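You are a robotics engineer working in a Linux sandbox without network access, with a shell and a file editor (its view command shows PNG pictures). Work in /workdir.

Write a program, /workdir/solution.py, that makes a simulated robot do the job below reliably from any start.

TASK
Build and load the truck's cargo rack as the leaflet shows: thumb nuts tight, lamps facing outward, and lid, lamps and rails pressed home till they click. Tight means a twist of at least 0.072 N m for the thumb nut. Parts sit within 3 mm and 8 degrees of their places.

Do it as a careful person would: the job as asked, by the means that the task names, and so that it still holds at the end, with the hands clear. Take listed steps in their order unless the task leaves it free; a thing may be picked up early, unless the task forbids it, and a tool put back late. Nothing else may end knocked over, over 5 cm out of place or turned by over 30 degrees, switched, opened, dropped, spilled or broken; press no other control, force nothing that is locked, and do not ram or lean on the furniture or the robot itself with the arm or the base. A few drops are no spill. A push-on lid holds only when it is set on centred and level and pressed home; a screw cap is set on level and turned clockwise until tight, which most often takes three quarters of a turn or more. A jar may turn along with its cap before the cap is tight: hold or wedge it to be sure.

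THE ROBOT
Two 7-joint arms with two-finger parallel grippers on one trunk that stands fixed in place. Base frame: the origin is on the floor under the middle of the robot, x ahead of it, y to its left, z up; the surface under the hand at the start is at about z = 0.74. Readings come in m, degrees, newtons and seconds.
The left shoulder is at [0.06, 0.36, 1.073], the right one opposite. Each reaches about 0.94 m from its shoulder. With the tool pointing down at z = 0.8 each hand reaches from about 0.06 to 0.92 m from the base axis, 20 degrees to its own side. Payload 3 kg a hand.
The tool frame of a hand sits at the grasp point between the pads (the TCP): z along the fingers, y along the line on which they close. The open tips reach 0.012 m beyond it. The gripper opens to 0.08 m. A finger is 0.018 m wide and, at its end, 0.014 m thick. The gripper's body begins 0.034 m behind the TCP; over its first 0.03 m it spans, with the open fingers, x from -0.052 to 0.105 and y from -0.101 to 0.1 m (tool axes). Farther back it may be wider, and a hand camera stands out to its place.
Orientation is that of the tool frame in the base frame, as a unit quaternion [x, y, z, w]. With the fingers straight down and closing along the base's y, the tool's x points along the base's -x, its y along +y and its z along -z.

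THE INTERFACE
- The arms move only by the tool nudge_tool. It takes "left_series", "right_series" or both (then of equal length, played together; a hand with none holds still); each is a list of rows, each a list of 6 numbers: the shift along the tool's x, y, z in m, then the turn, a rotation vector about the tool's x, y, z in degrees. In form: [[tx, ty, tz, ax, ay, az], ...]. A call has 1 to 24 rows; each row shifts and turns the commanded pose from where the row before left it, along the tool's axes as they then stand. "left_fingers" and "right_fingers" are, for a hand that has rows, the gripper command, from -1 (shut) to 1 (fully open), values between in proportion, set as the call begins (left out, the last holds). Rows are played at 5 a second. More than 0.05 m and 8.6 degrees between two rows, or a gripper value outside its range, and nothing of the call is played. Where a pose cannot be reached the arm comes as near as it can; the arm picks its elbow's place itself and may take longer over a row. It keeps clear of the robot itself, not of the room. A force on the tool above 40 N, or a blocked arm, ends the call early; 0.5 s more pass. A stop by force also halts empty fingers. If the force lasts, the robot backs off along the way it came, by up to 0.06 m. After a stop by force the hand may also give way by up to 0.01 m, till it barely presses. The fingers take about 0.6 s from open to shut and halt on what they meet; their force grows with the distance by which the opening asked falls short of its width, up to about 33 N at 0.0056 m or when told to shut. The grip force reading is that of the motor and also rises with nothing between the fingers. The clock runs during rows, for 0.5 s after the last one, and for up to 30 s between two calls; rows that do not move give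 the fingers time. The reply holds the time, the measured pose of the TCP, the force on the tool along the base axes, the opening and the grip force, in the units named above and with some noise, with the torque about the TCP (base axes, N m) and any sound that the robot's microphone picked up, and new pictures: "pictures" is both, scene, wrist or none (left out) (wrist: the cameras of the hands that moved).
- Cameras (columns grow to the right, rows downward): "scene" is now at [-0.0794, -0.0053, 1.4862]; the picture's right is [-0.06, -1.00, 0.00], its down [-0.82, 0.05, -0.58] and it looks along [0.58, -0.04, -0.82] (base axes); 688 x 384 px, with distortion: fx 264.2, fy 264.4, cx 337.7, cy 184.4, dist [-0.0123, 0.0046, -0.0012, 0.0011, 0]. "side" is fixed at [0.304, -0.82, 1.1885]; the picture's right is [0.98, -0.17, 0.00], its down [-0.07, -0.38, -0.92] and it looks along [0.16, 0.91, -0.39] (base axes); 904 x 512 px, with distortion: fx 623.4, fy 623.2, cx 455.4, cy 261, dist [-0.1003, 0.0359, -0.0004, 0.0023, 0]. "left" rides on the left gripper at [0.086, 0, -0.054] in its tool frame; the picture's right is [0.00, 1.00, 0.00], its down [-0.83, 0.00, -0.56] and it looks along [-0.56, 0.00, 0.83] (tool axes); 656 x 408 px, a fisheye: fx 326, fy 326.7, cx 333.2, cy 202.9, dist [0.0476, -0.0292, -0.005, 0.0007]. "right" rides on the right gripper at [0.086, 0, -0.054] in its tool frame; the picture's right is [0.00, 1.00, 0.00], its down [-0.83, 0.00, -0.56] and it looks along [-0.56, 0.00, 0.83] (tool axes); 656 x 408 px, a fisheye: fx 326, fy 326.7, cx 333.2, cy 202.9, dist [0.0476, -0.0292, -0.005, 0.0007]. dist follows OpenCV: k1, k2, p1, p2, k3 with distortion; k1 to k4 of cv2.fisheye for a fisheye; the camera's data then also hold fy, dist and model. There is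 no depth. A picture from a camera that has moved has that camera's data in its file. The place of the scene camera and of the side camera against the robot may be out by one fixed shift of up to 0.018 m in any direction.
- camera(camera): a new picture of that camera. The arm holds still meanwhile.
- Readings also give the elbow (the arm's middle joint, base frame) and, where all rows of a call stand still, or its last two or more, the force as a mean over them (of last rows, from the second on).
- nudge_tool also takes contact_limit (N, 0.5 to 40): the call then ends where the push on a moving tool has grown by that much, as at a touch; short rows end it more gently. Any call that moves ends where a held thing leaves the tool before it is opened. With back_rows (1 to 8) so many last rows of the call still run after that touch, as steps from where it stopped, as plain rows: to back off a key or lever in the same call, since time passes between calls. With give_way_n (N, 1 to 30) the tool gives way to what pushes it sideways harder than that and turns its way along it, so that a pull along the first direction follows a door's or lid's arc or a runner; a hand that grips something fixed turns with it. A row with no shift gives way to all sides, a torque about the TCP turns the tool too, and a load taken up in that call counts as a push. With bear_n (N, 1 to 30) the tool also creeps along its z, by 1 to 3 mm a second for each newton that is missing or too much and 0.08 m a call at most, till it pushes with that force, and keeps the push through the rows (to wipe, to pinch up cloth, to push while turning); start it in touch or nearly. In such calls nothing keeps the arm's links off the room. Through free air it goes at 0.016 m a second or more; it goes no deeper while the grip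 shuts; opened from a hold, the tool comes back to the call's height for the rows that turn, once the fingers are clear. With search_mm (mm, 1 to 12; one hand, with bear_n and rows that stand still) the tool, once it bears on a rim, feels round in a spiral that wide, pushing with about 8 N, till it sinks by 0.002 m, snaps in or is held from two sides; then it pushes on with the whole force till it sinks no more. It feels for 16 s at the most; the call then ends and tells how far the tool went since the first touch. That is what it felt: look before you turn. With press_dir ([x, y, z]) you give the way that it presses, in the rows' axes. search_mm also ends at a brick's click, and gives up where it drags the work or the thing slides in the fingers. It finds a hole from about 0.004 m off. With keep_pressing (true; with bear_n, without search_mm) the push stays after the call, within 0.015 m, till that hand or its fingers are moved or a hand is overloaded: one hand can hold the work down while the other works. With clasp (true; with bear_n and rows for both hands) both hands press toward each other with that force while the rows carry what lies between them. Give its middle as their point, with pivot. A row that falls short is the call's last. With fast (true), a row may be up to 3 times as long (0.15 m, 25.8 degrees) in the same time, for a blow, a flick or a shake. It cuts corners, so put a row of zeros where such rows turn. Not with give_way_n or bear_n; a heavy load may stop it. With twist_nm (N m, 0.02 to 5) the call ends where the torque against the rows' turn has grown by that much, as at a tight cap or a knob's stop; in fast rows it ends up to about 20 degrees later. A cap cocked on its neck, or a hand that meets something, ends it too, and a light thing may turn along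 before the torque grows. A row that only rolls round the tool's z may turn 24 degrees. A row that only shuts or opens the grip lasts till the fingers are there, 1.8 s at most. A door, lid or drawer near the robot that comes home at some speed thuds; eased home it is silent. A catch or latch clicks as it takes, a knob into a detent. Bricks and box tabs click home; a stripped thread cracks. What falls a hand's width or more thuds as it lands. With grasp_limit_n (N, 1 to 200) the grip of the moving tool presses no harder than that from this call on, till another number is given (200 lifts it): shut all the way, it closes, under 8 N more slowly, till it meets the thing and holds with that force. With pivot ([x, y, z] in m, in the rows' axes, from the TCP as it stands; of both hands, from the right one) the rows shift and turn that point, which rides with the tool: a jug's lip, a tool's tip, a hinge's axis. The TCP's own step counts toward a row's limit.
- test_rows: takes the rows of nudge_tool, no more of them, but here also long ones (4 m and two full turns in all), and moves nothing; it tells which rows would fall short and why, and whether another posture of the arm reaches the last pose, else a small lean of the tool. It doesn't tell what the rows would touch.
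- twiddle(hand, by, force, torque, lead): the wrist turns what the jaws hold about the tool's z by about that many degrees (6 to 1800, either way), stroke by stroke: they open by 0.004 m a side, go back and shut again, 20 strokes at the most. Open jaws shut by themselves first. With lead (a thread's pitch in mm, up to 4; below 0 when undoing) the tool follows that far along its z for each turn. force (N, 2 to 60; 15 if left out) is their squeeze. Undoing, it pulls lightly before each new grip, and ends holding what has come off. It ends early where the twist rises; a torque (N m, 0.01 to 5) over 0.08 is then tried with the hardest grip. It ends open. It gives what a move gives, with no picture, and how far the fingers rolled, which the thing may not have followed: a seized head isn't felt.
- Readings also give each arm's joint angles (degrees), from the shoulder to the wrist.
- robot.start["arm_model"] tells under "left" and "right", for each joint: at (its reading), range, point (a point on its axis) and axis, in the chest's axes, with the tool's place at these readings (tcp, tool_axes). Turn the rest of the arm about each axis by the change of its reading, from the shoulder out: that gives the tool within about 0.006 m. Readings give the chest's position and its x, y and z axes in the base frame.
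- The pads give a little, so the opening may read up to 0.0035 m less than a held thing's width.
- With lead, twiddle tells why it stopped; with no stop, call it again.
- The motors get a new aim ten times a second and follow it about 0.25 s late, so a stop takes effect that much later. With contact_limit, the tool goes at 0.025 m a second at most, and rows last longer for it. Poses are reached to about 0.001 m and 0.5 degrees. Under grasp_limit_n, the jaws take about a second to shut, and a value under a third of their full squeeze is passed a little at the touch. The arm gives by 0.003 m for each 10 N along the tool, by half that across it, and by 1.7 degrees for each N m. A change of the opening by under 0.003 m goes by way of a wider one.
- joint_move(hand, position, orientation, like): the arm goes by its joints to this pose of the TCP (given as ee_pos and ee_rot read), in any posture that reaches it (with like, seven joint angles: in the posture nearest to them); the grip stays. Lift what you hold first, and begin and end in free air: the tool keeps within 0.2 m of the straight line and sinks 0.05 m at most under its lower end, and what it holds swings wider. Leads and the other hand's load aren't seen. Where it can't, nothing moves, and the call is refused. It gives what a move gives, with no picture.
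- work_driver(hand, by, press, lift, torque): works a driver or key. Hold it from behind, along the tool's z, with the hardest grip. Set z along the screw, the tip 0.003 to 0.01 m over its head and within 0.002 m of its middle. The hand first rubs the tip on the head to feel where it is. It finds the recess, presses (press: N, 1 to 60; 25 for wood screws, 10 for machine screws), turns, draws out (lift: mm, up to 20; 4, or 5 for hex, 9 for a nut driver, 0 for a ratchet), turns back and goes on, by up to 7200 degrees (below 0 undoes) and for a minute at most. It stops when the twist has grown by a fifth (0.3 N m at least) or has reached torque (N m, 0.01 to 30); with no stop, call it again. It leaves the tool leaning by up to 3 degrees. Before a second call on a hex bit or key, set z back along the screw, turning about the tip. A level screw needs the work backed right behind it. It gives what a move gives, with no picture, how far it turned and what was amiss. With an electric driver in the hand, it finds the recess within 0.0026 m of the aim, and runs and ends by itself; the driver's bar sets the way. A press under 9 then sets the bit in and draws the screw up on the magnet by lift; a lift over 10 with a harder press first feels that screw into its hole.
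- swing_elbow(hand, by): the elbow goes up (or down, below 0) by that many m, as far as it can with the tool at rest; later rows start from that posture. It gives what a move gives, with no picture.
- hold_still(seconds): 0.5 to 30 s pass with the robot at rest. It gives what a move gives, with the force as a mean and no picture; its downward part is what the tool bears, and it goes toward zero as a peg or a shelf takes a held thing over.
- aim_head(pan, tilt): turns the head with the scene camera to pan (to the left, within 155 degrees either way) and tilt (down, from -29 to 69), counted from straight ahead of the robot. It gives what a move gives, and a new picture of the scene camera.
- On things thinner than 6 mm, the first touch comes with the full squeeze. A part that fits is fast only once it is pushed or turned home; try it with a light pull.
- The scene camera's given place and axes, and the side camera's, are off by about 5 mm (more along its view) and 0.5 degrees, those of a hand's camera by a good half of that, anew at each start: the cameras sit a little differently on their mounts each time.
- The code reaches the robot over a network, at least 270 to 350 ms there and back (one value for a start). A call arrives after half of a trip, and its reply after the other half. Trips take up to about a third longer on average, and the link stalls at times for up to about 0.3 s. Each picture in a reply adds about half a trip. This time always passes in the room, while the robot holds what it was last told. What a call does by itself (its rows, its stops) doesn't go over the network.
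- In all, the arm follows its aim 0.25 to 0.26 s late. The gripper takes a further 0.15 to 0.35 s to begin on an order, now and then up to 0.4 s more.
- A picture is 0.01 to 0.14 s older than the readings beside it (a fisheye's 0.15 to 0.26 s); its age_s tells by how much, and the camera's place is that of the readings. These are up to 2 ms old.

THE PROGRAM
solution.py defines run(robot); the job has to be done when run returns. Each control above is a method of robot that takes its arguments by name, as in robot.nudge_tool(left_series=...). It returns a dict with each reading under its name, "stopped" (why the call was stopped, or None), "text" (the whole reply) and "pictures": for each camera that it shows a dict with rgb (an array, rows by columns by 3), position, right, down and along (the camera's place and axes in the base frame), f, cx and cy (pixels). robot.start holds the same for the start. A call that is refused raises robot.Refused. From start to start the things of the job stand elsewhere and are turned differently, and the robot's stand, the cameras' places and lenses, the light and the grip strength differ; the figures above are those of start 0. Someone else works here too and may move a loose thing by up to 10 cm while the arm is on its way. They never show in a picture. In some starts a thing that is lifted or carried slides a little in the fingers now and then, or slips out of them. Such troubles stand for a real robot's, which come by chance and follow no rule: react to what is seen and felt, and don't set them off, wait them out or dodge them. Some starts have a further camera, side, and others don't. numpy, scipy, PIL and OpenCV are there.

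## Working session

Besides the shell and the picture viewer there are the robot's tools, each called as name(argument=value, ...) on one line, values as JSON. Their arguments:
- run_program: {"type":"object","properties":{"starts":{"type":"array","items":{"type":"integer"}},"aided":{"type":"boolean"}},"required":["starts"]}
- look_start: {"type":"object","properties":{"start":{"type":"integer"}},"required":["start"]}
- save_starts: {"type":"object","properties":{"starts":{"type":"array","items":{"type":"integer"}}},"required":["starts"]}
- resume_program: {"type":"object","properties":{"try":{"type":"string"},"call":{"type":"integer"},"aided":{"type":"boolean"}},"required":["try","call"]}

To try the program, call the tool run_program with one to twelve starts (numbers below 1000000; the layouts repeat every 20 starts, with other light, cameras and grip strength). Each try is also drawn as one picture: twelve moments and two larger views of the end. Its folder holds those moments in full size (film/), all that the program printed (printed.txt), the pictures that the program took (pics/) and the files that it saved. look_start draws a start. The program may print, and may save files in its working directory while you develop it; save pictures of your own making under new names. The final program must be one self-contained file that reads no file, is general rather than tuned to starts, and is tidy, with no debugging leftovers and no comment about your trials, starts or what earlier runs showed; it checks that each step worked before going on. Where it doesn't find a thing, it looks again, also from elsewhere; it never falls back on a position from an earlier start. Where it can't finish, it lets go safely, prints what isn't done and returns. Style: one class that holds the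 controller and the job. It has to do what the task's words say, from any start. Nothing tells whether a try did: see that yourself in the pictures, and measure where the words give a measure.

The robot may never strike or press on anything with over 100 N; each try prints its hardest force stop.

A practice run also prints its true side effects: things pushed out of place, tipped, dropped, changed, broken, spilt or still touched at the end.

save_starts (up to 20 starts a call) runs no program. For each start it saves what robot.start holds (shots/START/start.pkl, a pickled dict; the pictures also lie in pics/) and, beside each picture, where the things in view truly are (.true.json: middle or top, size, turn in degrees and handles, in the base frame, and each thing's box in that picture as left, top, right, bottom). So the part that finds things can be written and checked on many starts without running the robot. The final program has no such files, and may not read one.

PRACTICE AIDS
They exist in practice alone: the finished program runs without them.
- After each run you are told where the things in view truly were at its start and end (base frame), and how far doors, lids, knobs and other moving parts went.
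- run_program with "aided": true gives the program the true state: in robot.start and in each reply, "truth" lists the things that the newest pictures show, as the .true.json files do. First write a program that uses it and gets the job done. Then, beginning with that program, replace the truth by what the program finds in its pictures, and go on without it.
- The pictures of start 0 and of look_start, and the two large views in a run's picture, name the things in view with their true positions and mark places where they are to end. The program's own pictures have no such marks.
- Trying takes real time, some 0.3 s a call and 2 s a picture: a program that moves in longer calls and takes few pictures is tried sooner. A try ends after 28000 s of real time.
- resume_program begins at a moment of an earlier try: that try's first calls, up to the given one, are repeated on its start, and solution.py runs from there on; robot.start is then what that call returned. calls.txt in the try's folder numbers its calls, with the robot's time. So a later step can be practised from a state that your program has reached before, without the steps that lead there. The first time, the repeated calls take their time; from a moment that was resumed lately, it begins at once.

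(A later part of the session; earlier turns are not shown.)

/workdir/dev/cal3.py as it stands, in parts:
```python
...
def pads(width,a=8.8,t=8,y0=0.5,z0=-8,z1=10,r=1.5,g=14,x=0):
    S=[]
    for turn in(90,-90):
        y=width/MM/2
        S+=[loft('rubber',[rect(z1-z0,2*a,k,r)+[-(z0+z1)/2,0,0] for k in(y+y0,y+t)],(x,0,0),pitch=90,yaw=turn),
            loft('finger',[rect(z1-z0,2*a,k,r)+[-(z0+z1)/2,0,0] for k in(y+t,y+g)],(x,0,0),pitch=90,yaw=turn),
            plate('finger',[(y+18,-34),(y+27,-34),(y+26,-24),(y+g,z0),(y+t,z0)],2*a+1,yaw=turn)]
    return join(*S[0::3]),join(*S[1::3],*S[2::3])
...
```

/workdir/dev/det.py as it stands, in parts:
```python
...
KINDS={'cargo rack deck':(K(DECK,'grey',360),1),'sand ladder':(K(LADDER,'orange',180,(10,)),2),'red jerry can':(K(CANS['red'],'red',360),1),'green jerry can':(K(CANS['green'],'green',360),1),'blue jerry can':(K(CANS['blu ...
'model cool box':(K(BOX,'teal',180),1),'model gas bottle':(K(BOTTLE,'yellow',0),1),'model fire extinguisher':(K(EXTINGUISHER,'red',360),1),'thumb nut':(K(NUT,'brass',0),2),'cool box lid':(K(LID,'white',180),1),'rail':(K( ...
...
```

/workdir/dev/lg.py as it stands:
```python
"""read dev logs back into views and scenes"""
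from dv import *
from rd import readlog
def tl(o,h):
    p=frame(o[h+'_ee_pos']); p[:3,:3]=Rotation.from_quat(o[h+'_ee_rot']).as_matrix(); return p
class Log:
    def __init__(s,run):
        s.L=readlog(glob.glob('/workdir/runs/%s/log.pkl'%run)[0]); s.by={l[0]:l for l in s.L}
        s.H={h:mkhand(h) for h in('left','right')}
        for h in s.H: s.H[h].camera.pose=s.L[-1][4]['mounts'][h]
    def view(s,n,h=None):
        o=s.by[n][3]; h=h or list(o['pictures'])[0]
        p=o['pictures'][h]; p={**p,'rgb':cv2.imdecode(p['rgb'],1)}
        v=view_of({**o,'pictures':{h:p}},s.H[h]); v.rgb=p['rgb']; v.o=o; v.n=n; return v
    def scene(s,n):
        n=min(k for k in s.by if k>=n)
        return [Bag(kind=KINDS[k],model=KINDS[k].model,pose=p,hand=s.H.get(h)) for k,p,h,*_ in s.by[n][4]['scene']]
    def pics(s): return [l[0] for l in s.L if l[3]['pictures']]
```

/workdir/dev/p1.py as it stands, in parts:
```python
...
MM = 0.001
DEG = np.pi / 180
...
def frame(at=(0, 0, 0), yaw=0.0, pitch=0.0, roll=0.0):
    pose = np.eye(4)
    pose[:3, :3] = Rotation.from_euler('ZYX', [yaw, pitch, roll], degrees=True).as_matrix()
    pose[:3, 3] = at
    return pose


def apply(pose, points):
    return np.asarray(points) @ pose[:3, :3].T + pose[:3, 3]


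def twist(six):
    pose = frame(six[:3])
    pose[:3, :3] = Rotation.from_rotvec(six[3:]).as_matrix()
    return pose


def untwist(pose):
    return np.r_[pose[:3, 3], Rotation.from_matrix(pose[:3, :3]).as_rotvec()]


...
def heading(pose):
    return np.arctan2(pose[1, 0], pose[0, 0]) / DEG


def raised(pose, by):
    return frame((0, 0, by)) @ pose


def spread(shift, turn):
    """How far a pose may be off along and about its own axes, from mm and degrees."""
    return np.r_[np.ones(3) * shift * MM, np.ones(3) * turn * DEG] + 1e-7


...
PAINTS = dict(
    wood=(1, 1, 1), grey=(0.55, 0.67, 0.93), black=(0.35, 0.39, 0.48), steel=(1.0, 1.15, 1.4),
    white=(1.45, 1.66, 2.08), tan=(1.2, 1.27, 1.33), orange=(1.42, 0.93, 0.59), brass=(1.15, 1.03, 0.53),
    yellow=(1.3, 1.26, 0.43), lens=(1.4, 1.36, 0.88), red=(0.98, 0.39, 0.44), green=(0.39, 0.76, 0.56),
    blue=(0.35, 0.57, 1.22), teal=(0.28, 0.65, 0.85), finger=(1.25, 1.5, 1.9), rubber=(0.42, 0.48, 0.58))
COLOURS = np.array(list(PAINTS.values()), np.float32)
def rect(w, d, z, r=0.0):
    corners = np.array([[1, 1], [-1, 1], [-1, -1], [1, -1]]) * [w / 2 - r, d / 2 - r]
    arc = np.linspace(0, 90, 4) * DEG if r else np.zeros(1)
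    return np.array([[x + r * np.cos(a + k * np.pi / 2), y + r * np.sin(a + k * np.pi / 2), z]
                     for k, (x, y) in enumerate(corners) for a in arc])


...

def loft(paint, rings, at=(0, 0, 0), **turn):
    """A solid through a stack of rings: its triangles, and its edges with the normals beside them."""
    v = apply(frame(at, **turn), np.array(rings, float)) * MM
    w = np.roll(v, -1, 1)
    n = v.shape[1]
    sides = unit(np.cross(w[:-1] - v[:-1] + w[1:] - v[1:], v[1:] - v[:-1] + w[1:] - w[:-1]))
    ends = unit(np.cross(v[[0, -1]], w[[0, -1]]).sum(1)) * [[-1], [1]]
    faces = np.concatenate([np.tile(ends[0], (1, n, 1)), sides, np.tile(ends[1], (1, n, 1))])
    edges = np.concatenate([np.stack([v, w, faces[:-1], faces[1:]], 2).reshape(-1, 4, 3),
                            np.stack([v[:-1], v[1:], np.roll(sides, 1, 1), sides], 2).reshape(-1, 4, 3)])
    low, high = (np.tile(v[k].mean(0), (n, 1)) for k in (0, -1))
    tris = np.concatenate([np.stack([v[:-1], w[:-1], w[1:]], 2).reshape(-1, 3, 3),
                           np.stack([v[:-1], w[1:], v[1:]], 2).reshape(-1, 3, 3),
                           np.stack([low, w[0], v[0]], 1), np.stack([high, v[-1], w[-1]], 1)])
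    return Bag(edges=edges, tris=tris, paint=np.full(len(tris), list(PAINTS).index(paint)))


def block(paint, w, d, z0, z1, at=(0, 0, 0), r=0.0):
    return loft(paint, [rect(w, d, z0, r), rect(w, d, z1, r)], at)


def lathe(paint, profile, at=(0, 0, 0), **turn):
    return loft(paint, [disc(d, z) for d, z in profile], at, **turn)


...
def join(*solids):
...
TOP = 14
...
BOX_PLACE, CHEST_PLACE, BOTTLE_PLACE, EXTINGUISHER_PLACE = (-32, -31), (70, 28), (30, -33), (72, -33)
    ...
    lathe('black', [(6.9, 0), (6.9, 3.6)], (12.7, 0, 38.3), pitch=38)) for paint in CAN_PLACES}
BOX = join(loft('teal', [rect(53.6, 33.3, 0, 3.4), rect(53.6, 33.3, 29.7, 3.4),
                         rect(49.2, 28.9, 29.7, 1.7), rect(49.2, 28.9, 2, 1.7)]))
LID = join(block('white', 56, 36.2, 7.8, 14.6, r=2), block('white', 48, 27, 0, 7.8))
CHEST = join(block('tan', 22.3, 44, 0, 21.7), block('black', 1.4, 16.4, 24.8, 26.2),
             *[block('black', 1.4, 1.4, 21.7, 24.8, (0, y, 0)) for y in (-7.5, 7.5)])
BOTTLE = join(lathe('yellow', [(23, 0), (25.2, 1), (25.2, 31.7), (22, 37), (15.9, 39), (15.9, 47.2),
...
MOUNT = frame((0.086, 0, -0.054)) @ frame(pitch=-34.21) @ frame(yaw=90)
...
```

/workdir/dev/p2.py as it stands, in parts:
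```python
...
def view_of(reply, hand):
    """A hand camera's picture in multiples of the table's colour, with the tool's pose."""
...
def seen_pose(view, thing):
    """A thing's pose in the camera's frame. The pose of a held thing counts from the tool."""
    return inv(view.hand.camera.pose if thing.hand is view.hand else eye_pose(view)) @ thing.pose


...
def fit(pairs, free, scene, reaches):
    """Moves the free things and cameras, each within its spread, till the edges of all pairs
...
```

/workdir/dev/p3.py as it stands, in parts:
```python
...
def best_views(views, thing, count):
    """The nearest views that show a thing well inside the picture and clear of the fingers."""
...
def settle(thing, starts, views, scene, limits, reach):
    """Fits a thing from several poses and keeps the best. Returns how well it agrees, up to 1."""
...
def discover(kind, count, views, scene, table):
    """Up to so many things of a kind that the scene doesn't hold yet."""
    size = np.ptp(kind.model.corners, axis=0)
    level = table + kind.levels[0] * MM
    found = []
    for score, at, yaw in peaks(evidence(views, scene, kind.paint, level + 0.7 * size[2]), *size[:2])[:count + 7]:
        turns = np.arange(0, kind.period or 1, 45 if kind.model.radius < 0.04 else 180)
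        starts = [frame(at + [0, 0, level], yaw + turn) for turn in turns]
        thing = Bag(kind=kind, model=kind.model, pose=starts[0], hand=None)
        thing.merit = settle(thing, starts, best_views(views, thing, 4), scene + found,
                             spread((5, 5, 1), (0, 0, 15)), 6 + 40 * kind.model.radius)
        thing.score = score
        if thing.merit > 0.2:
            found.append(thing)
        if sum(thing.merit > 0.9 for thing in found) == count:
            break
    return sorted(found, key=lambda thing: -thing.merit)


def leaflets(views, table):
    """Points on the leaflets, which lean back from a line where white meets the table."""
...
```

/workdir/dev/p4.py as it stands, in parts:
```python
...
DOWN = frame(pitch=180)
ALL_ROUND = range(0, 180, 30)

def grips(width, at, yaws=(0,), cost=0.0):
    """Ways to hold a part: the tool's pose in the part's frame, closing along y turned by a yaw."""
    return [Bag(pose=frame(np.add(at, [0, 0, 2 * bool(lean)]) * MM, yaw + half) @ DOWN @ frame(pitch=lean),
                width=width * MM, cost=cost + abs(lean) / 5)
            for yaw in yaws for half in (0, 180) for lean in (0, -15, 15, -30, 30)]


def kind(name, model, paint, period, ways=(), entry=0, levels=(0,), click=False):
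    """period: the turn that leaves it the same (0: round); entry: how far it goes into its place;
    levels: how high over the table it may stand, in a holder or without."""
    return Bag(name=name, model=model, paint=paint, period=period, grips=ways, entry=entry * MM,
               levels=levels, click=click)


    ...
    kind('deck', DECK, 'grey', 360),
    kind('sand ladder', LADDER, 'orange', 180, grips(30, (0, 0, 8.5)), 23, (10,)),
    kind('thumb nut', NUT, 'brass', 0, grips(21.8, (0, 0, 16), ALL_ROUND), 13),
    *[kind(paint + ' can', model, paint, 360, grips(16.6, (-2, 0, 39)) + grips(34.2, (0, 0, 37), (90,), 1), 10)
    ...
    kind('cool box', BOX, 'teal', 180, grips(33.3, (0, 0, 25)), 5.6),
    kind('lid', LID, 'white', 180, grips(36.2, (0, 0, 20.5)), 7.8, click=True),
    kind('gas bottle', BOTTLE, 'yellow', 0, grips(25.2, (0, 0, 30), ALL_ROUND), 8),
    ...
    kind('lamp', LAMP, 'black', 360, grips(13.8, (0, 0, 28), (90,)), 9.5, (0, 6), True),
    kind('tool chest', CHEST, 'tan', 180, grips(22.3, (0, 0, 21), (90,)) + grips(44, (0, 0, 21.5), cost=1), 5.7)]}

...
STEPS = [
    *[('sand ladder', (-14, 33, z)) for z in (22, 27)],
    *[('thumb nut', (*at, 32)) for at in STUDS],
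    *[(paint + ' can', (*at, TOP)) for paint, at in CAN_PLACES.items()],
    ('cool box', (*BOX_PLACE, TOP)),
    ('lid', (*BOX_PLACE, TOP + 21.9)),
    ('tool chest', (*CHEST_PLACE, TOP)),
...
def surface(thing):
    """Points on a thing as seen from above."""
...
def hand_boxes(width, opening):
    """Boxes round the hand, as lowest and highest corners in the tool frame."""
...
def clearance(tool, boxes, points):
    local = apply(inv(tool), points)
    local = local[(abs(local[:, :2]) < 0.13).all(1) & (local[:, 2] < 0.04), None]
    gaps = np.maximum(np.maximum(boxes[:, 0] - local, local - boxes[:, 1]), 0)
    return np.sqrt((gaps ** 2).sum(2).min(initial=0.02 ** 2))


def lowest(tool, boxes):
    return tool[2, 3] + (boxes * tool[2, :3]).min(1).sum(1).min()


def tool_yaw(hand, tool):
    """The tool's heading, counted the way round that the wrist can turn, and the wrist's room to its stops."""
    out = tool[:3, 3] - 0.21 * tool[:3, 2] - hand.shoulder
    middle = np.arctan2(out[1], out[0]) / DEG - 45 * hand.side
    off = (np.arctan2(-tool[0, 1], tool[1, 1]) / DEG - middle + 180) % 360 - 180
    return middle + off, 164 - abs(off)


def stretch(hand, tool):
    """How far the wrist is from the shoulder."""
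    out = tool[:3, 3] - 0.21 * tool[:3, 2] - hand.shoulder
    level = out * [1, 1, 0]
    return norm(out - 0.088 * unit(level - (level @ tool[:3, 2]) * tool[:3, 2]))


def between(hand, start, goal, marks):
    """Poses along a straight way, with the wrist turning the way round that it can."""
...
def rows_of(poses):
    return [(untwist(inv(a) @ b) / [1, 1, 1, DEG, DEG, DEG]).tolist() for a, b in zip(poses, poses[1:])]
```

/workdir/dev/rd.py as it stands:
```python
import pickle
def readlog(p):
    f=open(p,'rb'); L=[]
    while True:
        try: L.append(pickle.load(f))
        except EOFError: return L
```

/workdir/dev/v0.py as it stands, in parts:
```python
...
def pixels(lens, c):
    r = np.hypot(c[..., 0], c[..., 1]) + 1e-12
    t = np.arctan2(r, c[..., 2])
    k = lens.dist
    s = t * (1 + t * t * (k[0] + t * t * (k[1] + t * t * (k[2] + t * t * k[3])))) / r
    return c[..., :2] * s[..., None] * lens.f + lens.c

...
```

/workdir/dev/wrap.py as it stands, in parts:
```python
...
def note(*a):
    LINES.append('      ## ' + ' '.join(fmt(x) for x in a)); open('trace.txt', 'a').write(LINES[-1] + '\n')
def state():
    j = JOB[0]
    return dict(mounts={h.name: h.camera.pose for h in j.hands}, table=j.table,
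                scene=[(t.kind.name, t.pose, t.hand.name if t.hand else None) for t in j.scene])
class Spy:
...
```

View /workdir/v/a.png

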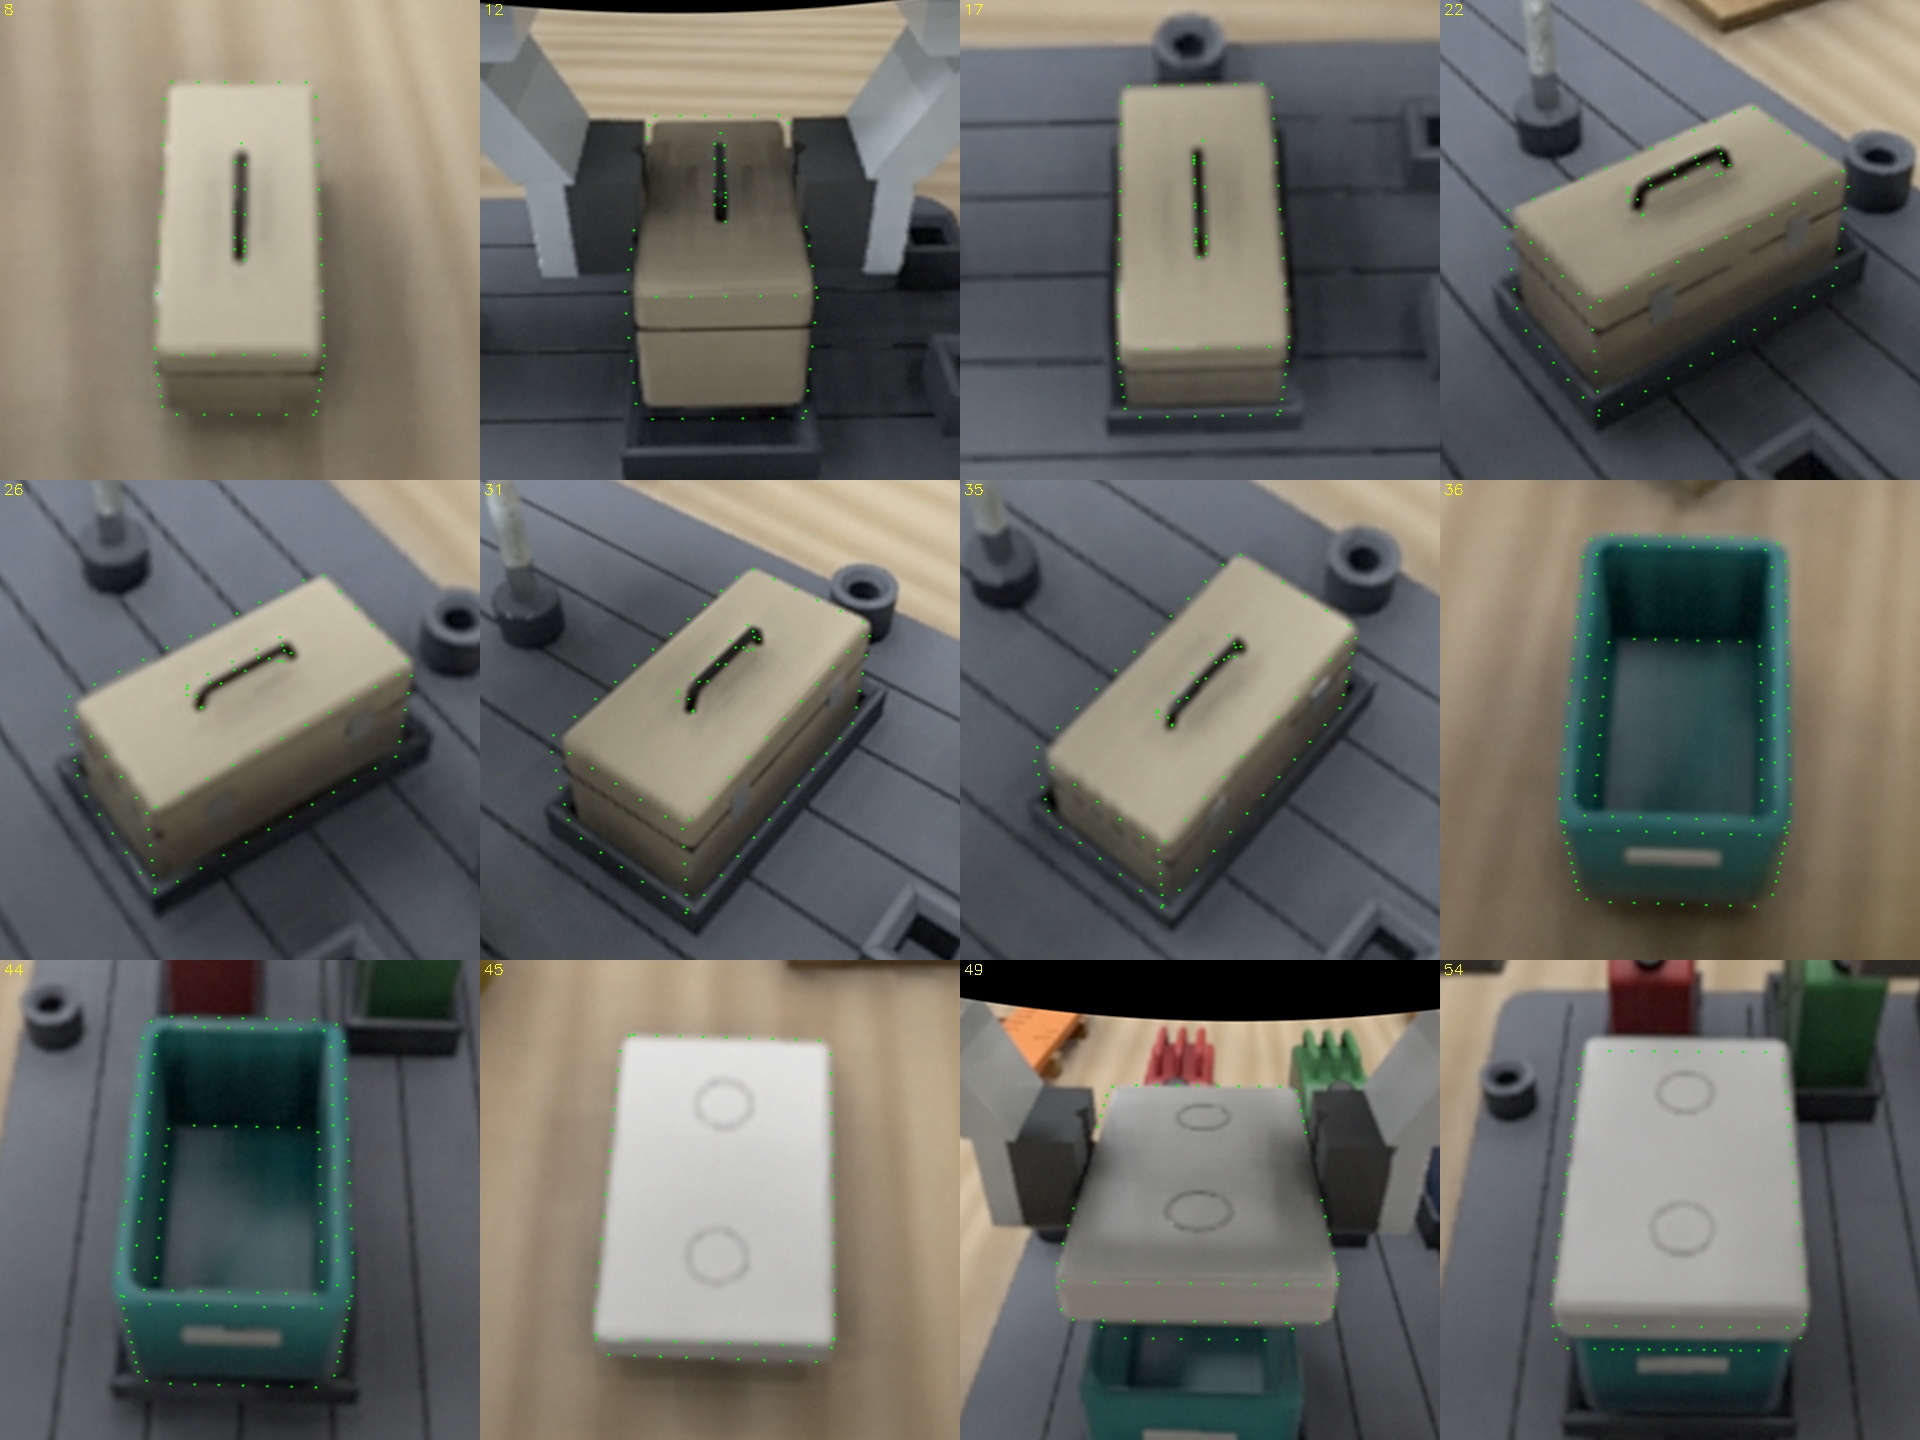

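```bash
cd /workdir/dev; mkdir -p old; cp p?.py old/
python3 - <<'E'
s=open('p1.py').read()
s=s.replace('''def lathe(paint''','''def casket(paint, w, d, z0, z1, r, bevel):
    return loft(paint, [rect(w - 2 * inset, d - 2 * inset, z, r - inset / 2)
                        for inset, z in ((bevel, z0), (0, z0 + bevel), (0, z1 - bevel), (bevel, z1))])


def lathe(paint''')
s=s.replace('''BOX = join(loft('teal', [rect(53.6, 33.3, 0, 3.4), rect(53.6, 33.3, 29.7, 3.4),
                         rect(49.2, 28.9, 29.7, 1.7), rect(49.2, 28.9, 2, 1.7)]))
LID = join(block('white', 56, 36.2, 7.8, 14.6, r=2), block('white', 48, 27, 0, 7.8))
CHEST = join(block('tan', 22.3, 44, 0, 21.7), block('black', 1.4, 16.4, 24.8, 26.2),
''','''BOX = join(loft('teal', [rect(53.6, 33.6, 0, 3.4), rect(53.6, 33.6, 30.2, 3.4), rect(49, 29, 30.2, 1.7)]),
           loft('shade', [rect(49, 29, 30.21, 1.7), rect(49, 29, 30.25, 1.7)]),
           *[block('white', 1.6, 15, 19.5, 22, (x, 0, 0)) for x in (-27.2, 27.2)])
LID = join(casket('white', 56, 36.2, 7.4, 15, 2.5, 0.7), block('white', 42, 24, 0, 7.4))
CHEST = join(casket('tan', 21.8, 43.6, 0, 21.7, 1.6, 0.8), block('black', 1.4, 16.4, 24.8, 26.2),
''')
s=s.replace("teal=(0.28, 0.65, 0.85), finger=(1.25, 1.5, 1.9), rubber=(0.42, 0.48, 0.58))","teal=(0.42, 0.82, 1.05), shade=(0.27, 0.56, 0.72), finger=(1.25, 1.5, 1.9),\n    rubber=(0.42, 0.48, 0.58))")
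open('p1.py','w').write(s)
s=open('p4.py').read()
s=s.replace("('lid', (*BOX_PLACE, TOP + 21.9))","('lid', (*BOX_PLACE, TOP + 24.3))")
s=s.replace("grips(36.2, (0, 0, 20.5)), 7.8, click=True)","grips(36.2, (0, 0, 19.5)), 6, click=True)")
s=s.replace("grips(22.3, (0, 0, 21), (90,))","grips(21.8, (0, 0, 21), (90,))")
s=s.replace("grips(30, (0, 0, 8.5)), 23, (10,))","grips(30, (0, 0, 8.5)), 23, (10, 0))")
open('p4.py','w').write(s)
E
cat > a4.py <<'E'
from lg import *
# colours inside the box, in multiples of the table
g=Log('008_start1')
for n in (36,44,40):
    v=g.view(n); b=[t for t in g.scene(n+1) if t.kind.name=='cool box'][0]; G=seen_pose(v,b)
    e=inv(G)[:3,3]; sx=np.sign(e[0])
    for name,p in dict(rim=(0,15.6,30),rim2=(-25.6*sx,0,30),floor=(-12*sx,0,2),floor2=(0,-8,2),farwall=(-24.5*sx,0,18),side=(0,14.5,18),out=(26.8*sx,10,10),handle=(27.5*sx,0,21)).items():
        uv=pixels(v,apply(G,np.array(p)*MM)); print(n,name,v.image[int(uv[1]+.5),int(uv[0]+.5)])
E
python3 a4.py
```

```text
36 rim [0.34 0.74 0.98]
36 rim2 [0.41 0.82 1.08]
36 floor [0.31 0.57 0.78]
36 floor2 [0.25 0.55 0.74]
36 farwall [0.06 0.22 0.29]
36 side [0.17 0.44 0.57]
36 out [0.26 0.46 0.52]
36 handle [0.82 0.97 1.13]
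44 rim [0.29 0.7  0.9 ]
44 rim2 [0.29 0.48 0.6 ]
44 floor [0.16 0.3  0.4 ]
44 floor2 [0.32 0.51 0.68]
44 farwall [0.06 0.16 0.21]
44 side [0.1  0.27 0.34]
44 out [0.11 0.26 0.33]
44 handle [0.48 0.57 0.69]
40 rim [0.31 0.51 0.65]
40 rim2 [0.36 0.44 0.55]
40 floor [0.11 0.26 0.33]
40 floor2 [0.16 0.45 0.54]
40 farwall [0.07 0.17 0.22]
40 side [0.08 0.22 0.27]
40 out [0.12 0.37 0.44]
40 handle [0.65 0.72 0.83]
```

```bash
cd /workdir/dev
python3 - <<'E'
s=open('p1.py').read()
s=s.replace('''BOX = join(loft('teal', [rect(53.6, 33.6, 0, 3.4), rect(53.6, 33.6, 30.2, 3.4), rect(49, 29, 30.2, 1.7)]),
           loft('shade', [rect(49, 29, 30.21, 1.7), rect(49, 29, 30.25, 1.7)]),
''','''BOX = join(loft('teal', [rect(53.6, 33.6, 0, 3.4), rect(53.6, 33.6, 30.2, 3.4),
                         rect(49, 29, 30.2, 1.7), rect(49, 29, 2, 1.7)], lining='gloom'),
''')
s=s.replace("teal=(0.42, 0.82, 1.05), shade=(0.27, 0.56, 0.72)","teal=(0.33, 0.68, 0.88), gloom=(0.14, 0.36, 0.48)")
s=s.replace('''def loft(paint, rings, at=(0, 0, 0), **turn):
    """A solid through a stack of rings: its triangles, and its edges with the normals beside them."""''','''def loft(paint, rings, at=(0, 0, 0), lining=None, **turn):
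    """A solid through a stack of rings: its triangles, and its edges with the normals beside them.
    The lining is the paint between the last two rings."""''')
s=s.replace('''    return Bag(edges=edges, tris=tris, paint=np.full(len(tris), list(PAINTS).index(paint)))''','''    bands = ([paint] * (len(v) - 2) + [lining or paint]) * 2 + [paint] * 2
    return Bag(edges=edges, tris=tris, paint=np.repeat([list(PAINTS).index(name) for name in bands], n))''')
open('p1.py','w').write(s)
E
cat > p5.py <<'E'


# ---------------------------------------------------------------- the job

STILL = [[0.0] * 6]
TRAVEL = 0.125
FIRM_TWIST = 0.14
TRIES = 5


class Setback(Exception):
    """A step hasn't gone as it should."""


class RackBuilder:
    def __init__(self, robot):
        self.robot = robot
        self.reading = dict(robot.start)
        self.hands = [Bag(name=name, side=side, shoulder=np.array([0.06, 0.36 * side, 1.073]), parked=False,
                          camera=Bag(pose=MOUNT), wood=np.array([130, 110, 85], np.float32))
                      for name, side in (('left', 1), ('right', -1))]
        for hand in self.hands:
            hand.aim = self.tool(hand)
        self.sounds = ''
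        self.table = 0.74
        self.deck = None
        self.scene = []
        self.boards = np.zeros((0, 3))

    # ------------------------------------------------------------ moving

    def tool(self, hand):
        pose = frame(self.reading[hand.name + '_ee_pos'])
        pose[:3, :3] = Rotation.from_quat(self.reading[hand.name + '_ee_rot']).as_matrix()
        return pose

    def width(self, hand):
        return self.reading[hand.name + '_gripper_width']

    def play(self, series, **options):
        """Plays the rows of one or both hands, and keeps track of the poses that they are told."""
        try:
            reply = self.robot.nudge_tool(**{hand.name + '_series': rows for hand, rows in series}, **options)
        except self.robot.Refused as refusal:
            raise Setback('a move was refused: %s' % refusal)
        self.reading.update(reply)
        self.sounds += str(reply.get('heard', ''))
        for hand, rows in series:
            hand.parked = False
            for row in rows:
                hand.aim = hand.aim @ twist(np.multiply(row, [1, 1, 1, DEG, DEG, DEG]))
            miss = untwist(inv(hand.aim) @ self.tool(hand))
            hand.astray = norm(miss[:3]) > 0.008 or norm(miss[3:]) > 4 * DEG
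            reset = reply['stopped'] or hand.astray or 'bear_n' in options
            hand.aim = hand.aim @ twist(miss * (1 if reset else 0.25 * np.any(rows)))
        return reply

    def nudge(self, hand, rows, opening=None, **options):
        if opening is not None:
            options[hand.name + '_fingers'] = float(np.clip(opening / 0.04 - 1, -1, 1))
        return self.play([(hand, rows)], **options)

    def move(self, hand, *goals, opening=None, look=False):
        """Goes through the goals in straight lines; with look, returns a view from the last one."""
        calls = [[]]
        for start, goal in zip([hand.aim, *goals], goals):
            rows = eased(hand, start, goal)
            if len(calls[-1]) + len(rows) > 22:
                calls.append([])
            calls[-1] += rows
        for rows in calls:
            last = look and rows is calls[-1]
            long = (norm(np.reshape(rows, (-1, 2, 3)), axis=2) > [0.048, 8.4]).any()
            reply = self.nudge(hand, rows + STILL * 2 * last, opening, fast=bool(long), pictures='wrist' if last else 'none')
            if reply['stopped'] or hand.astray:
                raise Setback(reply['stopped'] or 'the hand fell short of its goal')
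        return view_of(reply, hand) if look else None

    def feel(self, hand, goal, limit):
        """Goes slowly down to the goal; tells whether the hand met that force on the way."""
        count = int(np.clip(norm(goal[:3, 3] - hand.aim[:3, 3]) / 0.005, 1, 23)) + 1
        rows = rows_of(between(hand, hand.aim, goal, np.linspace(0, 1, count + 1)))
        return bool(self.nudge(hand, rows, contact_limit=limit)['stopped'])

    def aloft(self, tool):
        return raised(tool, max(0, self.table + TRAVEL - tool[2, 3]))

    def travel(self, hand, goal, **options):
        """Goes up, over the things and clear of the leaflets, and down to the goal."""
        start, end = self.aloft(hand.aim), self.aloft(goal)
        boxes = hand_boxes(0, 0.08)
        routes = [[start, end]] + [[start, frame((-back, 0, 0)) @ start, frame((-back, 0, 0)) @ end, end]
                                   for back in (0.06, 0.12)]
        route = max(routes, key=lambda route: min(
            clearance(pose, boxes, self.boards) for a, b in zip(route, route[1:])
            for pose in between(hand, a, b, np.linspace(0.1, 0.9, 9))))
        stops = [hand.aim, *route, goal]
        return self.move(hand, *([b for a, b in zip(stops, stops[1:]) if not np.allclose(a, b, atol=2e-3)] or [goal]), **options)

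    def park(self, hand):
        if not hand.parked:
            self.travel(hand, frame((0.36, 0.48 * hand.side, 1.0)) @ DOWN)
            hand.parked = True

    # ------------------------------------------------------------ looking

    def survey(self):
        """Pictures of the whole table from both hands, taken from above the leaflets."""
        views = []
        for x, y in ((0.52, 0.115), (0.68, 0.115), (0.36, 0.115), (0.36, -0.115), (0.52, -0.115), (0.68, -0.115)):
            ways = [(hand, hand.aim, frame((x, y + 0.215 * hand.side, 1.04)) @ DOWN @ frame(pitch=15 if x < 0.6 else 10))
                    for hand in self.hands]
            count = max(len(eased(*way)) for way in ways) + 2
            reply = self.play([(way[0], eased(*way, count) + STILL * 2) for way in ways], fast=True, pictures='wrist')
            views += [view_of(reply, hand) for hand in self.hands]
        return views

    def calibrate(self, views):
        """Finds how each camera sits on its hand, from the pads and the deck, and the table's height."""
        pairs = []
        for hand in self.hands:
            own = [view for view in views if view.hand is hand]
            mean = Bag(**{**vars(own[0]), 'image': np.mean([view.image for view in own], 0)})
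            pairs.append((mean, mean.fingers[0]))
            results = []
            for shift in np.mgrid[-3:4:6, -5:6:5, -6:7:6].reshape(3, -1).T:
                hand.camera.pose = MOUNT @ frame(shift * MM)
                results.append((fit(pairs[-1:], [(hand.camera, spread(4, 0))], [], (12, 8, 5, 3, 2)), hand.camera.pose))
            hand.camera.pose = max(results, key=lambda result: result[0])[1]
        self.deck = discover(KINDS['deck'], 1, views, [], self.table)[0]
        fit(pairs * 3 + [(view, self.deck) for view in views],
            [(self.deck, spread((10, 10, 3), (0, 0, 5)))] + [(hand.camera, spread(4, 0.4)) for hand in self.hands],
            [], (8, 6, 4, 3, 2, 2))
        self.table = self.deck.pose[2, 3]
        self.scene = [self.deck]

    def take_stock(self):
        """Surveys the table, and finds anew each loose part that isn't where it was."""
        views = self.survey()
        if self.deck is None:
            self.calibrate(views)
            self.boards = leaflets(views, self.table)
        else:
            self.follow_deck(best_views(views, self.deck, 4), wide=True)
        for part in [t for t in self.scene[1:] if t.place is None]:
            score = settle(part, [part.pose], best_views(views, part, 4), self.scene, spread((2, 2, 0), (0, 0, 5)), 5)
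            note('known', part.kind.name, score)
            if score < 0.3:
                self.scene = [t for t in self.scene if t is not part]
        for name, sort in list(KINDS.items())[1:]:
            count = sum(step[0] == name for step in STEPS) - sum(t.kind is sort for t in self.scene)
            for part in discover(sort, count, views, self.scene, self.table)[:count] if count else []:
                height = min(sort.levels, key=lambda z: abs(self.table + z * MM - part.pose[2, 3]))
                part.pose = raised(part.pose, self.table + height * MM - part.pose[2, 3])
                note('found', name, part.merit, part.pose[:3, 3], heading(part.pose))
                self.scene.append(part)

    def follow_deck(self, views, wide=False):
        """The deck stands loose: measures where it is now, and moves what is on it along."""
        deck, before = self.deck, self.deck.pose
        pairs, limits = [(view, deck) for view in views], spread((2, 2, 0.1), (0.02, 0.02, 1))
        results = [(fit(pairs, [(deck, limits)], self.scene, (8, 5, 3, 2, 2)), deck.pose)]
        if wide or results[0][0] < 0.42:
            for x, y, yaw in np.mgrid[-6:7:6, -6:7:6, -4:5:4].reshape(3, -1).T:
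                deck.pose = before @ frame((x * MM, y * MM, 0), yaw)
                results.append((fit(pairs, [(deck, 3 * limits)], self.scene, (14, 10, 6, 3, 2)), deck.pose))
        share, deck.pose = max(results, key=lambda result: result[0])
        note('deck', share, untwist(inv(before) @ deck.pose) / spread(1, 1))
        if share < 0.3:
            deck.pose = before
            raise Setback('the deck is not where it was')
        for part in self.scene[1:]:
            if part.place is not None:
                part.pose = deck.pose @ part.place

    def sight(self, part, view):
        """Measures where a loose part stands from close by."""
        before, turn = part.pose, bool(part.kind.period)
        limits = spread((3, 3, 0), (0, 0, 8 * turn))
        score = settle(part, [before], [view], self.scene, limits, 8)
        if score < 0.45:
            starts = [before @ frame((x * MM, y * MM, 0), yaw * turn)
                      for x, y, yaw in np.mgrid[-5:6:5, -5:6:5, -12:13:12].reshape(3, -1).T]
            score = settle(part, [part.pose] + starts, [view], self.scene, limits, 8)
        note('look', score, untwist(inv(before) @ part.pose) / spread(1, 1))
        if score < 0.3:
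            part.pose = before
            raise Setback('the %s is not where it was' % part.kind.name)

    def sight_held(self, part, view):
        """Measures how a part sits between the pads."""
        before = part.pose
        score = settle(part, [before], [view], self.scene, spread((0.4, 0.4, 0.2), (0.2, 0.2, 0.5 * bool(part.kind.period))), 4)
        note('held', score, untwist(part.pose @ inv(before)) / spread(1, 1))

    # ------------------------------------------------------------ planning

    def effort(self, hand, tool, boxes, points):
        """What speaks against a pose of a hand; infinite where it won't do."""
        yaw, room = tool_yaw(hand, tool)
        reach = stretch(hand, tool)
        if room < 12 or reach > 0.712 or lowest(tool, boxes) < self.table + MM:
            return np.inf
        gap = clearance(tool, boxes, points) / MM
        return (max(0, 10 - gap) ** 2 / 10 + 30 * (gap < 0.3) + max(0, reach - 0.66) * 100
                + ((164 - room) / 120) ** 2 + max(0, -tool[1, 3] * hand.side) * 5)

    def plan(self, part, goal):
        """The best hand, grip and way round to bring a part to a pose."""
        points = np.concatenate([self.boards] + [surface(t) for t in self.scene if t is not part])
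        turns = np.arange(0, 360, part.kind.period or 30)
        options = [Bag(cost=np.inf)]
        for hand in self.hands:
            for grip in part.kind.grips:
                pick = self.effort(hand, part.pose @ grip.pose, hand_boxes(grip.width, grip.width + 10 * MM), points)
                if pick + grip.cost < min(option.cost for option in options):
                    boxes = hand_boxes(grip.width, grip.width + 4 * MM)
                    options += [Bag(hand=hand, grip=grip, turn=turn, cost=pick + grip.cost + hand.parked * 0.5
                                    + self.effort(hand, goal @ frame(yaw=turn) @ grip.pose, boxes, points))
                                for turn in turns]
        return min(options, key=lambda option: option.cost)

    # ------------------------------------------------------------ handling

    def pick(self, part, way):
        hand, grip = way.hand, way.grip
        for other in self.hands:
            if other is not hand:
                self.park(other)
        self.sight(part, self.travel(hand, self.aloft(part.pose @ grip.pose), opening=grip.width + 10 * MM, look=True))
        tool = part.pose @ grip.pose
        self.move(hand, raised(tool, max(self.table + 0.068 - tool[2, 3], 0.01)))
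        if self.feel(hand, tool, 3) and self.tool(hand)[2, 3] > tool[2, 3] + 2 * MM:
            raise Setback('the fingers met something above the %s' % part.kind.name)
        self.nudge(hand, STILL * 2, 0)
        slip = inv(self.tool(hand)) @ tool
        note('grip', (self.width(hand) - grip.width) / MM, untwist(slip) / spread(1, 1))
        if abs(self.width(hand) + 0.7 * MM - grip.width) > 2.5 * MM:
            raise Setback('the fingers did not get the %s' % part.kind.name)
        part.home, part.grip = part.pose, grip
        part.pose, part.hand = frame(slip[:3, 3] * [1, 0, 1]) @ inv(grip.pose), hand

    def holds(self, part):
        return abs(self.width(part.hand) + 0.7 * MM - part.grip.width) < 3 * MM

    def push(self, hand, force, rows, **options):
        return self.nudge(hand, STILL * rows, bear_n=force, press_dir=(-hand.aim[2, :3]).tolist(), **options)

    def insert(self, part, place):
        """Brings a held part down into its place on the deck, and presses it home if it is to click."""
        hand, entry = part.hand, part.kind.entry - 5 * MM * (abs(place[2, 3] - 0.027) < MM)

        def seat():
            return self.deck.pose @ place @ inv(part.pose)

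        def height():
            note('at', untwist(inv(seat()) @ self.tool(hand)) / spread(1, 1), self.sounds)
            if not self.holds(part):
                raise Setback('the %s has left the fingers' % part.kind.name)
            return self.tool(hand)[2, 3] - seat()[2, 3]

        view = self.travel(hand, raised(seat(), entry + 0.012), look=True)
        height()
        self.follow_deck([view])
        self.sight_held(part, view)
        self.move(hand, raised(seat(), entry + 0.003))
        self.sounds = ''
        self.feel(hand, raised(seat(), -0.003), 5)
        if height() > entry - 2.5 * MM and not self.sounds:
            self.push(hand, 8, 2, search_mm=4)
        if part.kind.click:
            for force in (18, 26):
                if height() > 1.5 * MM or 'snap' not in self.sounds:
                    self.push(hand, force, 10)
            if 'snap' not in self.sounds:
                raise Setback('the %s did not click' % part.kind.name)
        if height() > max(entry - 4 * MM, 2.5 * MM):
            raise Setback('the %s did not go in' % part.kind.name)

    def screw(self, hand, axis, width):
        """Turns a nut down its stud stroke by stroke, then tightens it with a measured twist."""
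        self.nudge(hand, STILL * 2, width + 7 * MM)
        yaw, room = tool_yaw(hand, hand.aim)
        boxes = hand_boxes(0, 0.08)

        def sweep(way):
            turns = np.arange(0, 300, 12) * way
            poses = [frame(axis, yaw + turn) @ DOWN for turn in turns]
            free = [tool_yaw(hand, pose)[1] > 30 and clearance(pose, boxes, self.boards) > 6 * MM for pose in poses[1:]]
            return yaw + turns[(free + [False]).index(False)]

        first, last = sweep(1), sweep(-1)
        note('sweep', yaw, first, last)
        self.move(hand, frame(axis, yaw) @ DOWN)
        rolled, self.sounds = 0, ''
        while rolled < 3600 and first - last > 20:
            self.nudge(hand, STILL + roll(tool_yaw(hand, hand.aim)[0] - first, 24), width + 7 * MM)
            self.nudge(hand, STILL * 2, 0)
            if abs(self.width(hand) - width) > 3 * MM:
                raise Setback('the nut is not on its stud')
            self.nudge(hand, [[0, 0, (first - last) / 360 * 0.8 * MM, 0, 0, 0]])
            stopped = self.nudge(hand, roll(first - last, 20), twist_nm=0.1)['stopped']
            rolled += first - tool_yaw(hand, hand.aim)[0]
            if stopped and all(self.nudge(hand, roll(24, 2), twist_nm=FIRM_TWIST)['stopped'] for _ in range(2)):
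                note('screwed', rolled, self.sounds)
                if 'crack' in self.sounds:
                    raise Setback('the thread cracked')
                return
        raise Setback('the nut does not tighten')

    def install(self, name, at):
        """One step of the leaflet."""
        place = frame(np.array(at) * MM)
        choices = [(part, self.plan(part, self.deck.pose @ place))
                   for part in self.scene if part.kind.name == name and part.place is None]
        if not choices:
            raise Setback('no %s is in sight' % name)
        part, way = min(choices, key=lambda choice: choice[1].cost)
        if way.cost == np.inf:
            raise Setback('the %s is out of reach' % name)
        hand, place = way.hand, place @ frame(yaw=way.turn)
        note('PART', name, hand.name, way.cost, part.pose[:3, 3], untwist(inv(DOWN) @ way.grip.pose)[3:] / DEG)
        self.pick(part, way)
        self.insert(part, place)
        axis = apply(self.tool(hand) @ part.pose, [0, 0, 0.016])
        part.pose, part.place, part.hand = self.deck.pose @ place, place, None
        try:
            if name == 'thumb nut':
                self.screw(hand, axis, way.grip.width)
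            self.nudge(hand, STILL * 2, way.grip.width + 4 * MM)
            view = self.move(hand, self.aloft(hand.aim), look=True)
            self.follow_deck([view], wide=name == 'thumb nut')
            before = part.pose
            score = settle(part, [part.pose], [view], self.scene, spread((0.5, 0.5, 3), (0.1, 0.1, 2)), 6)
            note('check', score, untwist(inv(before) @ part.pose) / spread(1, 1))
            part.pose = before
        except Setback:
            part.place = None
            raise

    def withdraw(self):
        """Sets down what a hand still holds where it came from, lets go, and lifts the hands."""
        for hand in self.hands:
            for part in [t for t in self.scene if t.hand is hand]:
                try:
                    if self.holds(part):
                        self.travel(hand, raised(part.home @ inv(part.pose), 0.015))
                        self.feel(hand, raised(part.home @ inv(part.pose), -0.002), 3)
                finally:
                    part.pose, part.hand = part.home, None
            if not hand.parked:
                self.nudge(hand, STILL * 2, self.width(hand) + 5 * MM)
                self.park(hand)

    def build(self, steps=STEPS):
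        self.take_stock()
        for name, at in steps:
            for attempt in range(TRIES):
                try:
                    if attempt:
                        self.withdraw()
                        self.take_stock()
                    self.install(name, at)
                    break
                except Setback as setback:
                    print('%s: %s' % (name, setback))
                    note('SETBACK', name, setback)
                    if attempt: break
        self.withdraw()


def run(robot):
    RackBuilder(robot).build()
E
cat >> p4.py <<'E'


def eased(hand, start, goal, count=2):
    """Rows for a straight way that begins and ends gently."""
    steps = np.array(rows_of(between(hand, start, goal, np.linspace(0, 1, 11))))
    way, turn = norm(steps[:, :3], axis=1).sum(), norm(steps[:, 3:], axis=1).sum()
    count = int(np.clip(max(2.5 + way / 0.04, 2.5 + turn / 13, count), 2, 22))
    return rows_of(between(hand, start, goal, (1 - np.cos(np.linspace(0, np.pi, count + 1))) / 2))


def roll(by, step):
    """Rows that turn the tool about its z, clockwise as seen from behind it."""
    count = int(abs(by) / step + 0.999) or 1
    return [[0, 0, 0, 0, 0, float(by / count)]] * count
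E
python3 - <<'E'
s=open('/workdir/dev/p3.py').read()
s=s.replace("thing = Bag(kind=kind, model=kind.model, pose=starts[0], hand=None)","thing = Bag(kind=kind, model=kind.model, pose=starts[0], hand=None, place=None)")
open('/workdir/dev/p3.py','w').write(s)
s=open('/workdir/dev/p4.py').read()
s=s.replace('''def grips(width, at, yaws=(0,), cost=0.0):''','''def grips(width, at, yaws=(0,), cost=0.0, leans=(0, -15, 15, -30, 30)):''').replace("for lean in (0, -15, 15, -30, 30)]","for lean in leans]")
s=s.replace("grips(21.8, (0, 0, 16), ALL_ROUND)","grips(21.8, (0, 0, 16), ALL_ROUND, leans=[0])")
open('/workdir/dev/p4.py','w').write(s)
s=open('/workdir/dev/wrap.py').read()
s=s.replace("t.hand.name if t.hand else None) for","t.hand.name if t.hand else None, t.place) for")
open('/workdir/dev/wrap.py','w').write(s)
s=open('/workdir/dev/lg.py').read()
s=s.replace("hand=s.H.get(h)) for k,p,h,*_ in","hand=s.H.get(h),place=(pl+[None])[0]) for k,p,h,*pl in")
open('/workdir/dev/lg.py','w').write(s)
E
cat > x0.py <<'E'
def DEV(job, robot):
    job.build()
E
./mk.sh x0.py; cat t2.py; cat det.py
```

```text
1068 ../solution.py
from dv import *
import dv
dv.note=print
ims=[]
for s in STARTS:
    H,V,truth=load(s); M,S=pickle.load(open('det%d.pkl'%s,'rb'))
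    for h in H: H[h].camera.pose=M[h]
    job=RackBuilder(Bag(start={})); job.table=S[0][1][2,3]; job.boards=leaflets(V,job.table)
    names=['deck']+['sand ladder']*2+['red can','green can','blue can','cool box','gas bottle','extinguisher']+['thumb nut']*2+['lid']+['rail']*2+['lamp']*4+['tool chest']
    job.scene=[Bag(kind=KINDS[n],model=KINDS[n].model,pose=p,hand=None,done=False) for n,(_,p) in zip(names,S)]; job.deck=job.scene[0]
    for t in job.scene[1:]: job.level(t)
    v=V[2]; im=gam(v.rgb); uv=pixels(v,apply(inv(eye_pose(v)),job.boards))
    v=V[8] if s>100 else V[8]; im=gam(v.rgb); uv=pixels(v,apply(inv(eye_pose(v)),job.boards))
    for u in uv[in_picture(v,uv)].astype(int): im[u[1],u[0]]=(255,0,0)
    ims.append(label(im[150:],s))
    t0=time.time(); line=[]
    for name,at in STEPS:
        part,way=min(((p,job.plan(p,at)) for p in job.scene if p.kind.name==name and not p.done),key=lambda c:c[1].cost)
        lean=np.degrees(np.arccos(-way.grip.pose[2,2]))
        line.append('%s%s%.0f%s'%(name[:2],way.hand.name[0].upper(),way.cost,'/%.0f'%lean if lean>1 else ''))
        part.pose,part.done=job.goal(at)@frame(yaw=way.turn),True
    print(s,len(job.boards),'%.0fs'%(time.time()-t0),' '.join(line),flush=True)
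save('../v/a.png',sheet(ims,3))
from dv import *
K=lambda model,paint,period,levels=(0,): Bag(model=model,paint=paint,period=period,levels=levels)
KINDS={'cargo rack deck':(K(DECK,'grey',360),1),'sand ladder':(K(LADDER,'orange',180,(10,)),2),'red jerry can':(K(CANS['red'],'red',360),1),'green jerry can':(K(CANS['green'],'green',360),1),'blue jerry can':(K(CANS['blue'],'blue',360),1),
'model cool box':(K(BOX,'teal',180),1),'model gas bottle':(K(BOTTLE,'yellow',0),1),'model fire extinguisher':(K(EXTINGUISHER,'red',360),1),'thumb nut':(K(NUT,'brass',0),2),'cool box lid':(K(LID,'white',180),1),'rail':(K(RAIL,'black',180,(5,)),2),'model spot lamp':(K(LAMP,'black',360),4),'model tool chest':(K(CHEST,'tan',180),1)}
def calibrate(H,V):
    for h in H.values():
        W=[v for v in V if v.hand is h]; m=Bag(**{**vars(W[0]),'image':np.mean([w.image for w in W],0)})
        R=[]
        for y in(-5,0,5):
            for x,z in[(x,z) for x in(-3,3) for z in(-6,0,6)]:
                h.camera.pose=MOUNT@frame((x*MM,y*MM,z*MM))
                R.append((fit([(m,m.fingers[0])],[(h.camera,spread(4,0.01))],[],(12,8,5,3,2)),h.camera.pose))
        h.camera.pose=max(R,key=lambda r:r[0])[1]; h.m=m
for s in map(int,sys.argv[1:]) if sys.argv[1:] else STARTS:
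    t0=time.time()
    H,V,truth=load(s); calibrate(H,V); scene=[]; table=0.74; line=[]
    for name,(kind,n) in KINDS.items():
        F=discover(kind,n,V,scene,table)
        if name=='cargo rack deck':
            deck=F[0]
            q=fit([(h.m,h.m.fingers[0]) for h in H.values()]*3+[(v,deck) for v in V],[(deck,spread((10,10,3),(0,0,5)))]+[(h.camera,spread(4,0.4)) for h in H.values()],[],(8,6,4,3,2,2))
            table=deck.pose[2,3]; line.append('z%.1f q%.2f'%(table*1000,q))
        T=[from_truth(t) for t in truth if t['name']==name]; w=name.split()[-1][:3]+':'
        for i,f in enumerate(F[:n+1]):
            d=[(norm(f.pose[:3,3]-t.pose[:3,3])*1000,(heading(f.pose)-heading(t.pose)+180)%360-180) for t in T]
            e,a=min(d) if d else (99,0)
            if kind.period<360: a=(a+90)%180-90 if kind.paint not in('brass','yellow') else 0
            w+=' %s%.2f'%('' if i<n else '~',f.merit)+('?' if e>10 else '(%.0f)'%e if e>2.2 else '')+('<%.0f>'%a if abs(a)>5 and e<10 else '')
        if len(F)<n: w+=' MISSING'
        line.append(w); scene+=F[:n]
    print(s,'%.0fs'%(time.time()-t0),' | '.join(line),flush=True)
    pickle.dump(({h:H[h].camera.pose for h in H},[(t.kind.paint,t.pose) for t in scene]),open('det%d.pkl'%s,'wb'))
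```

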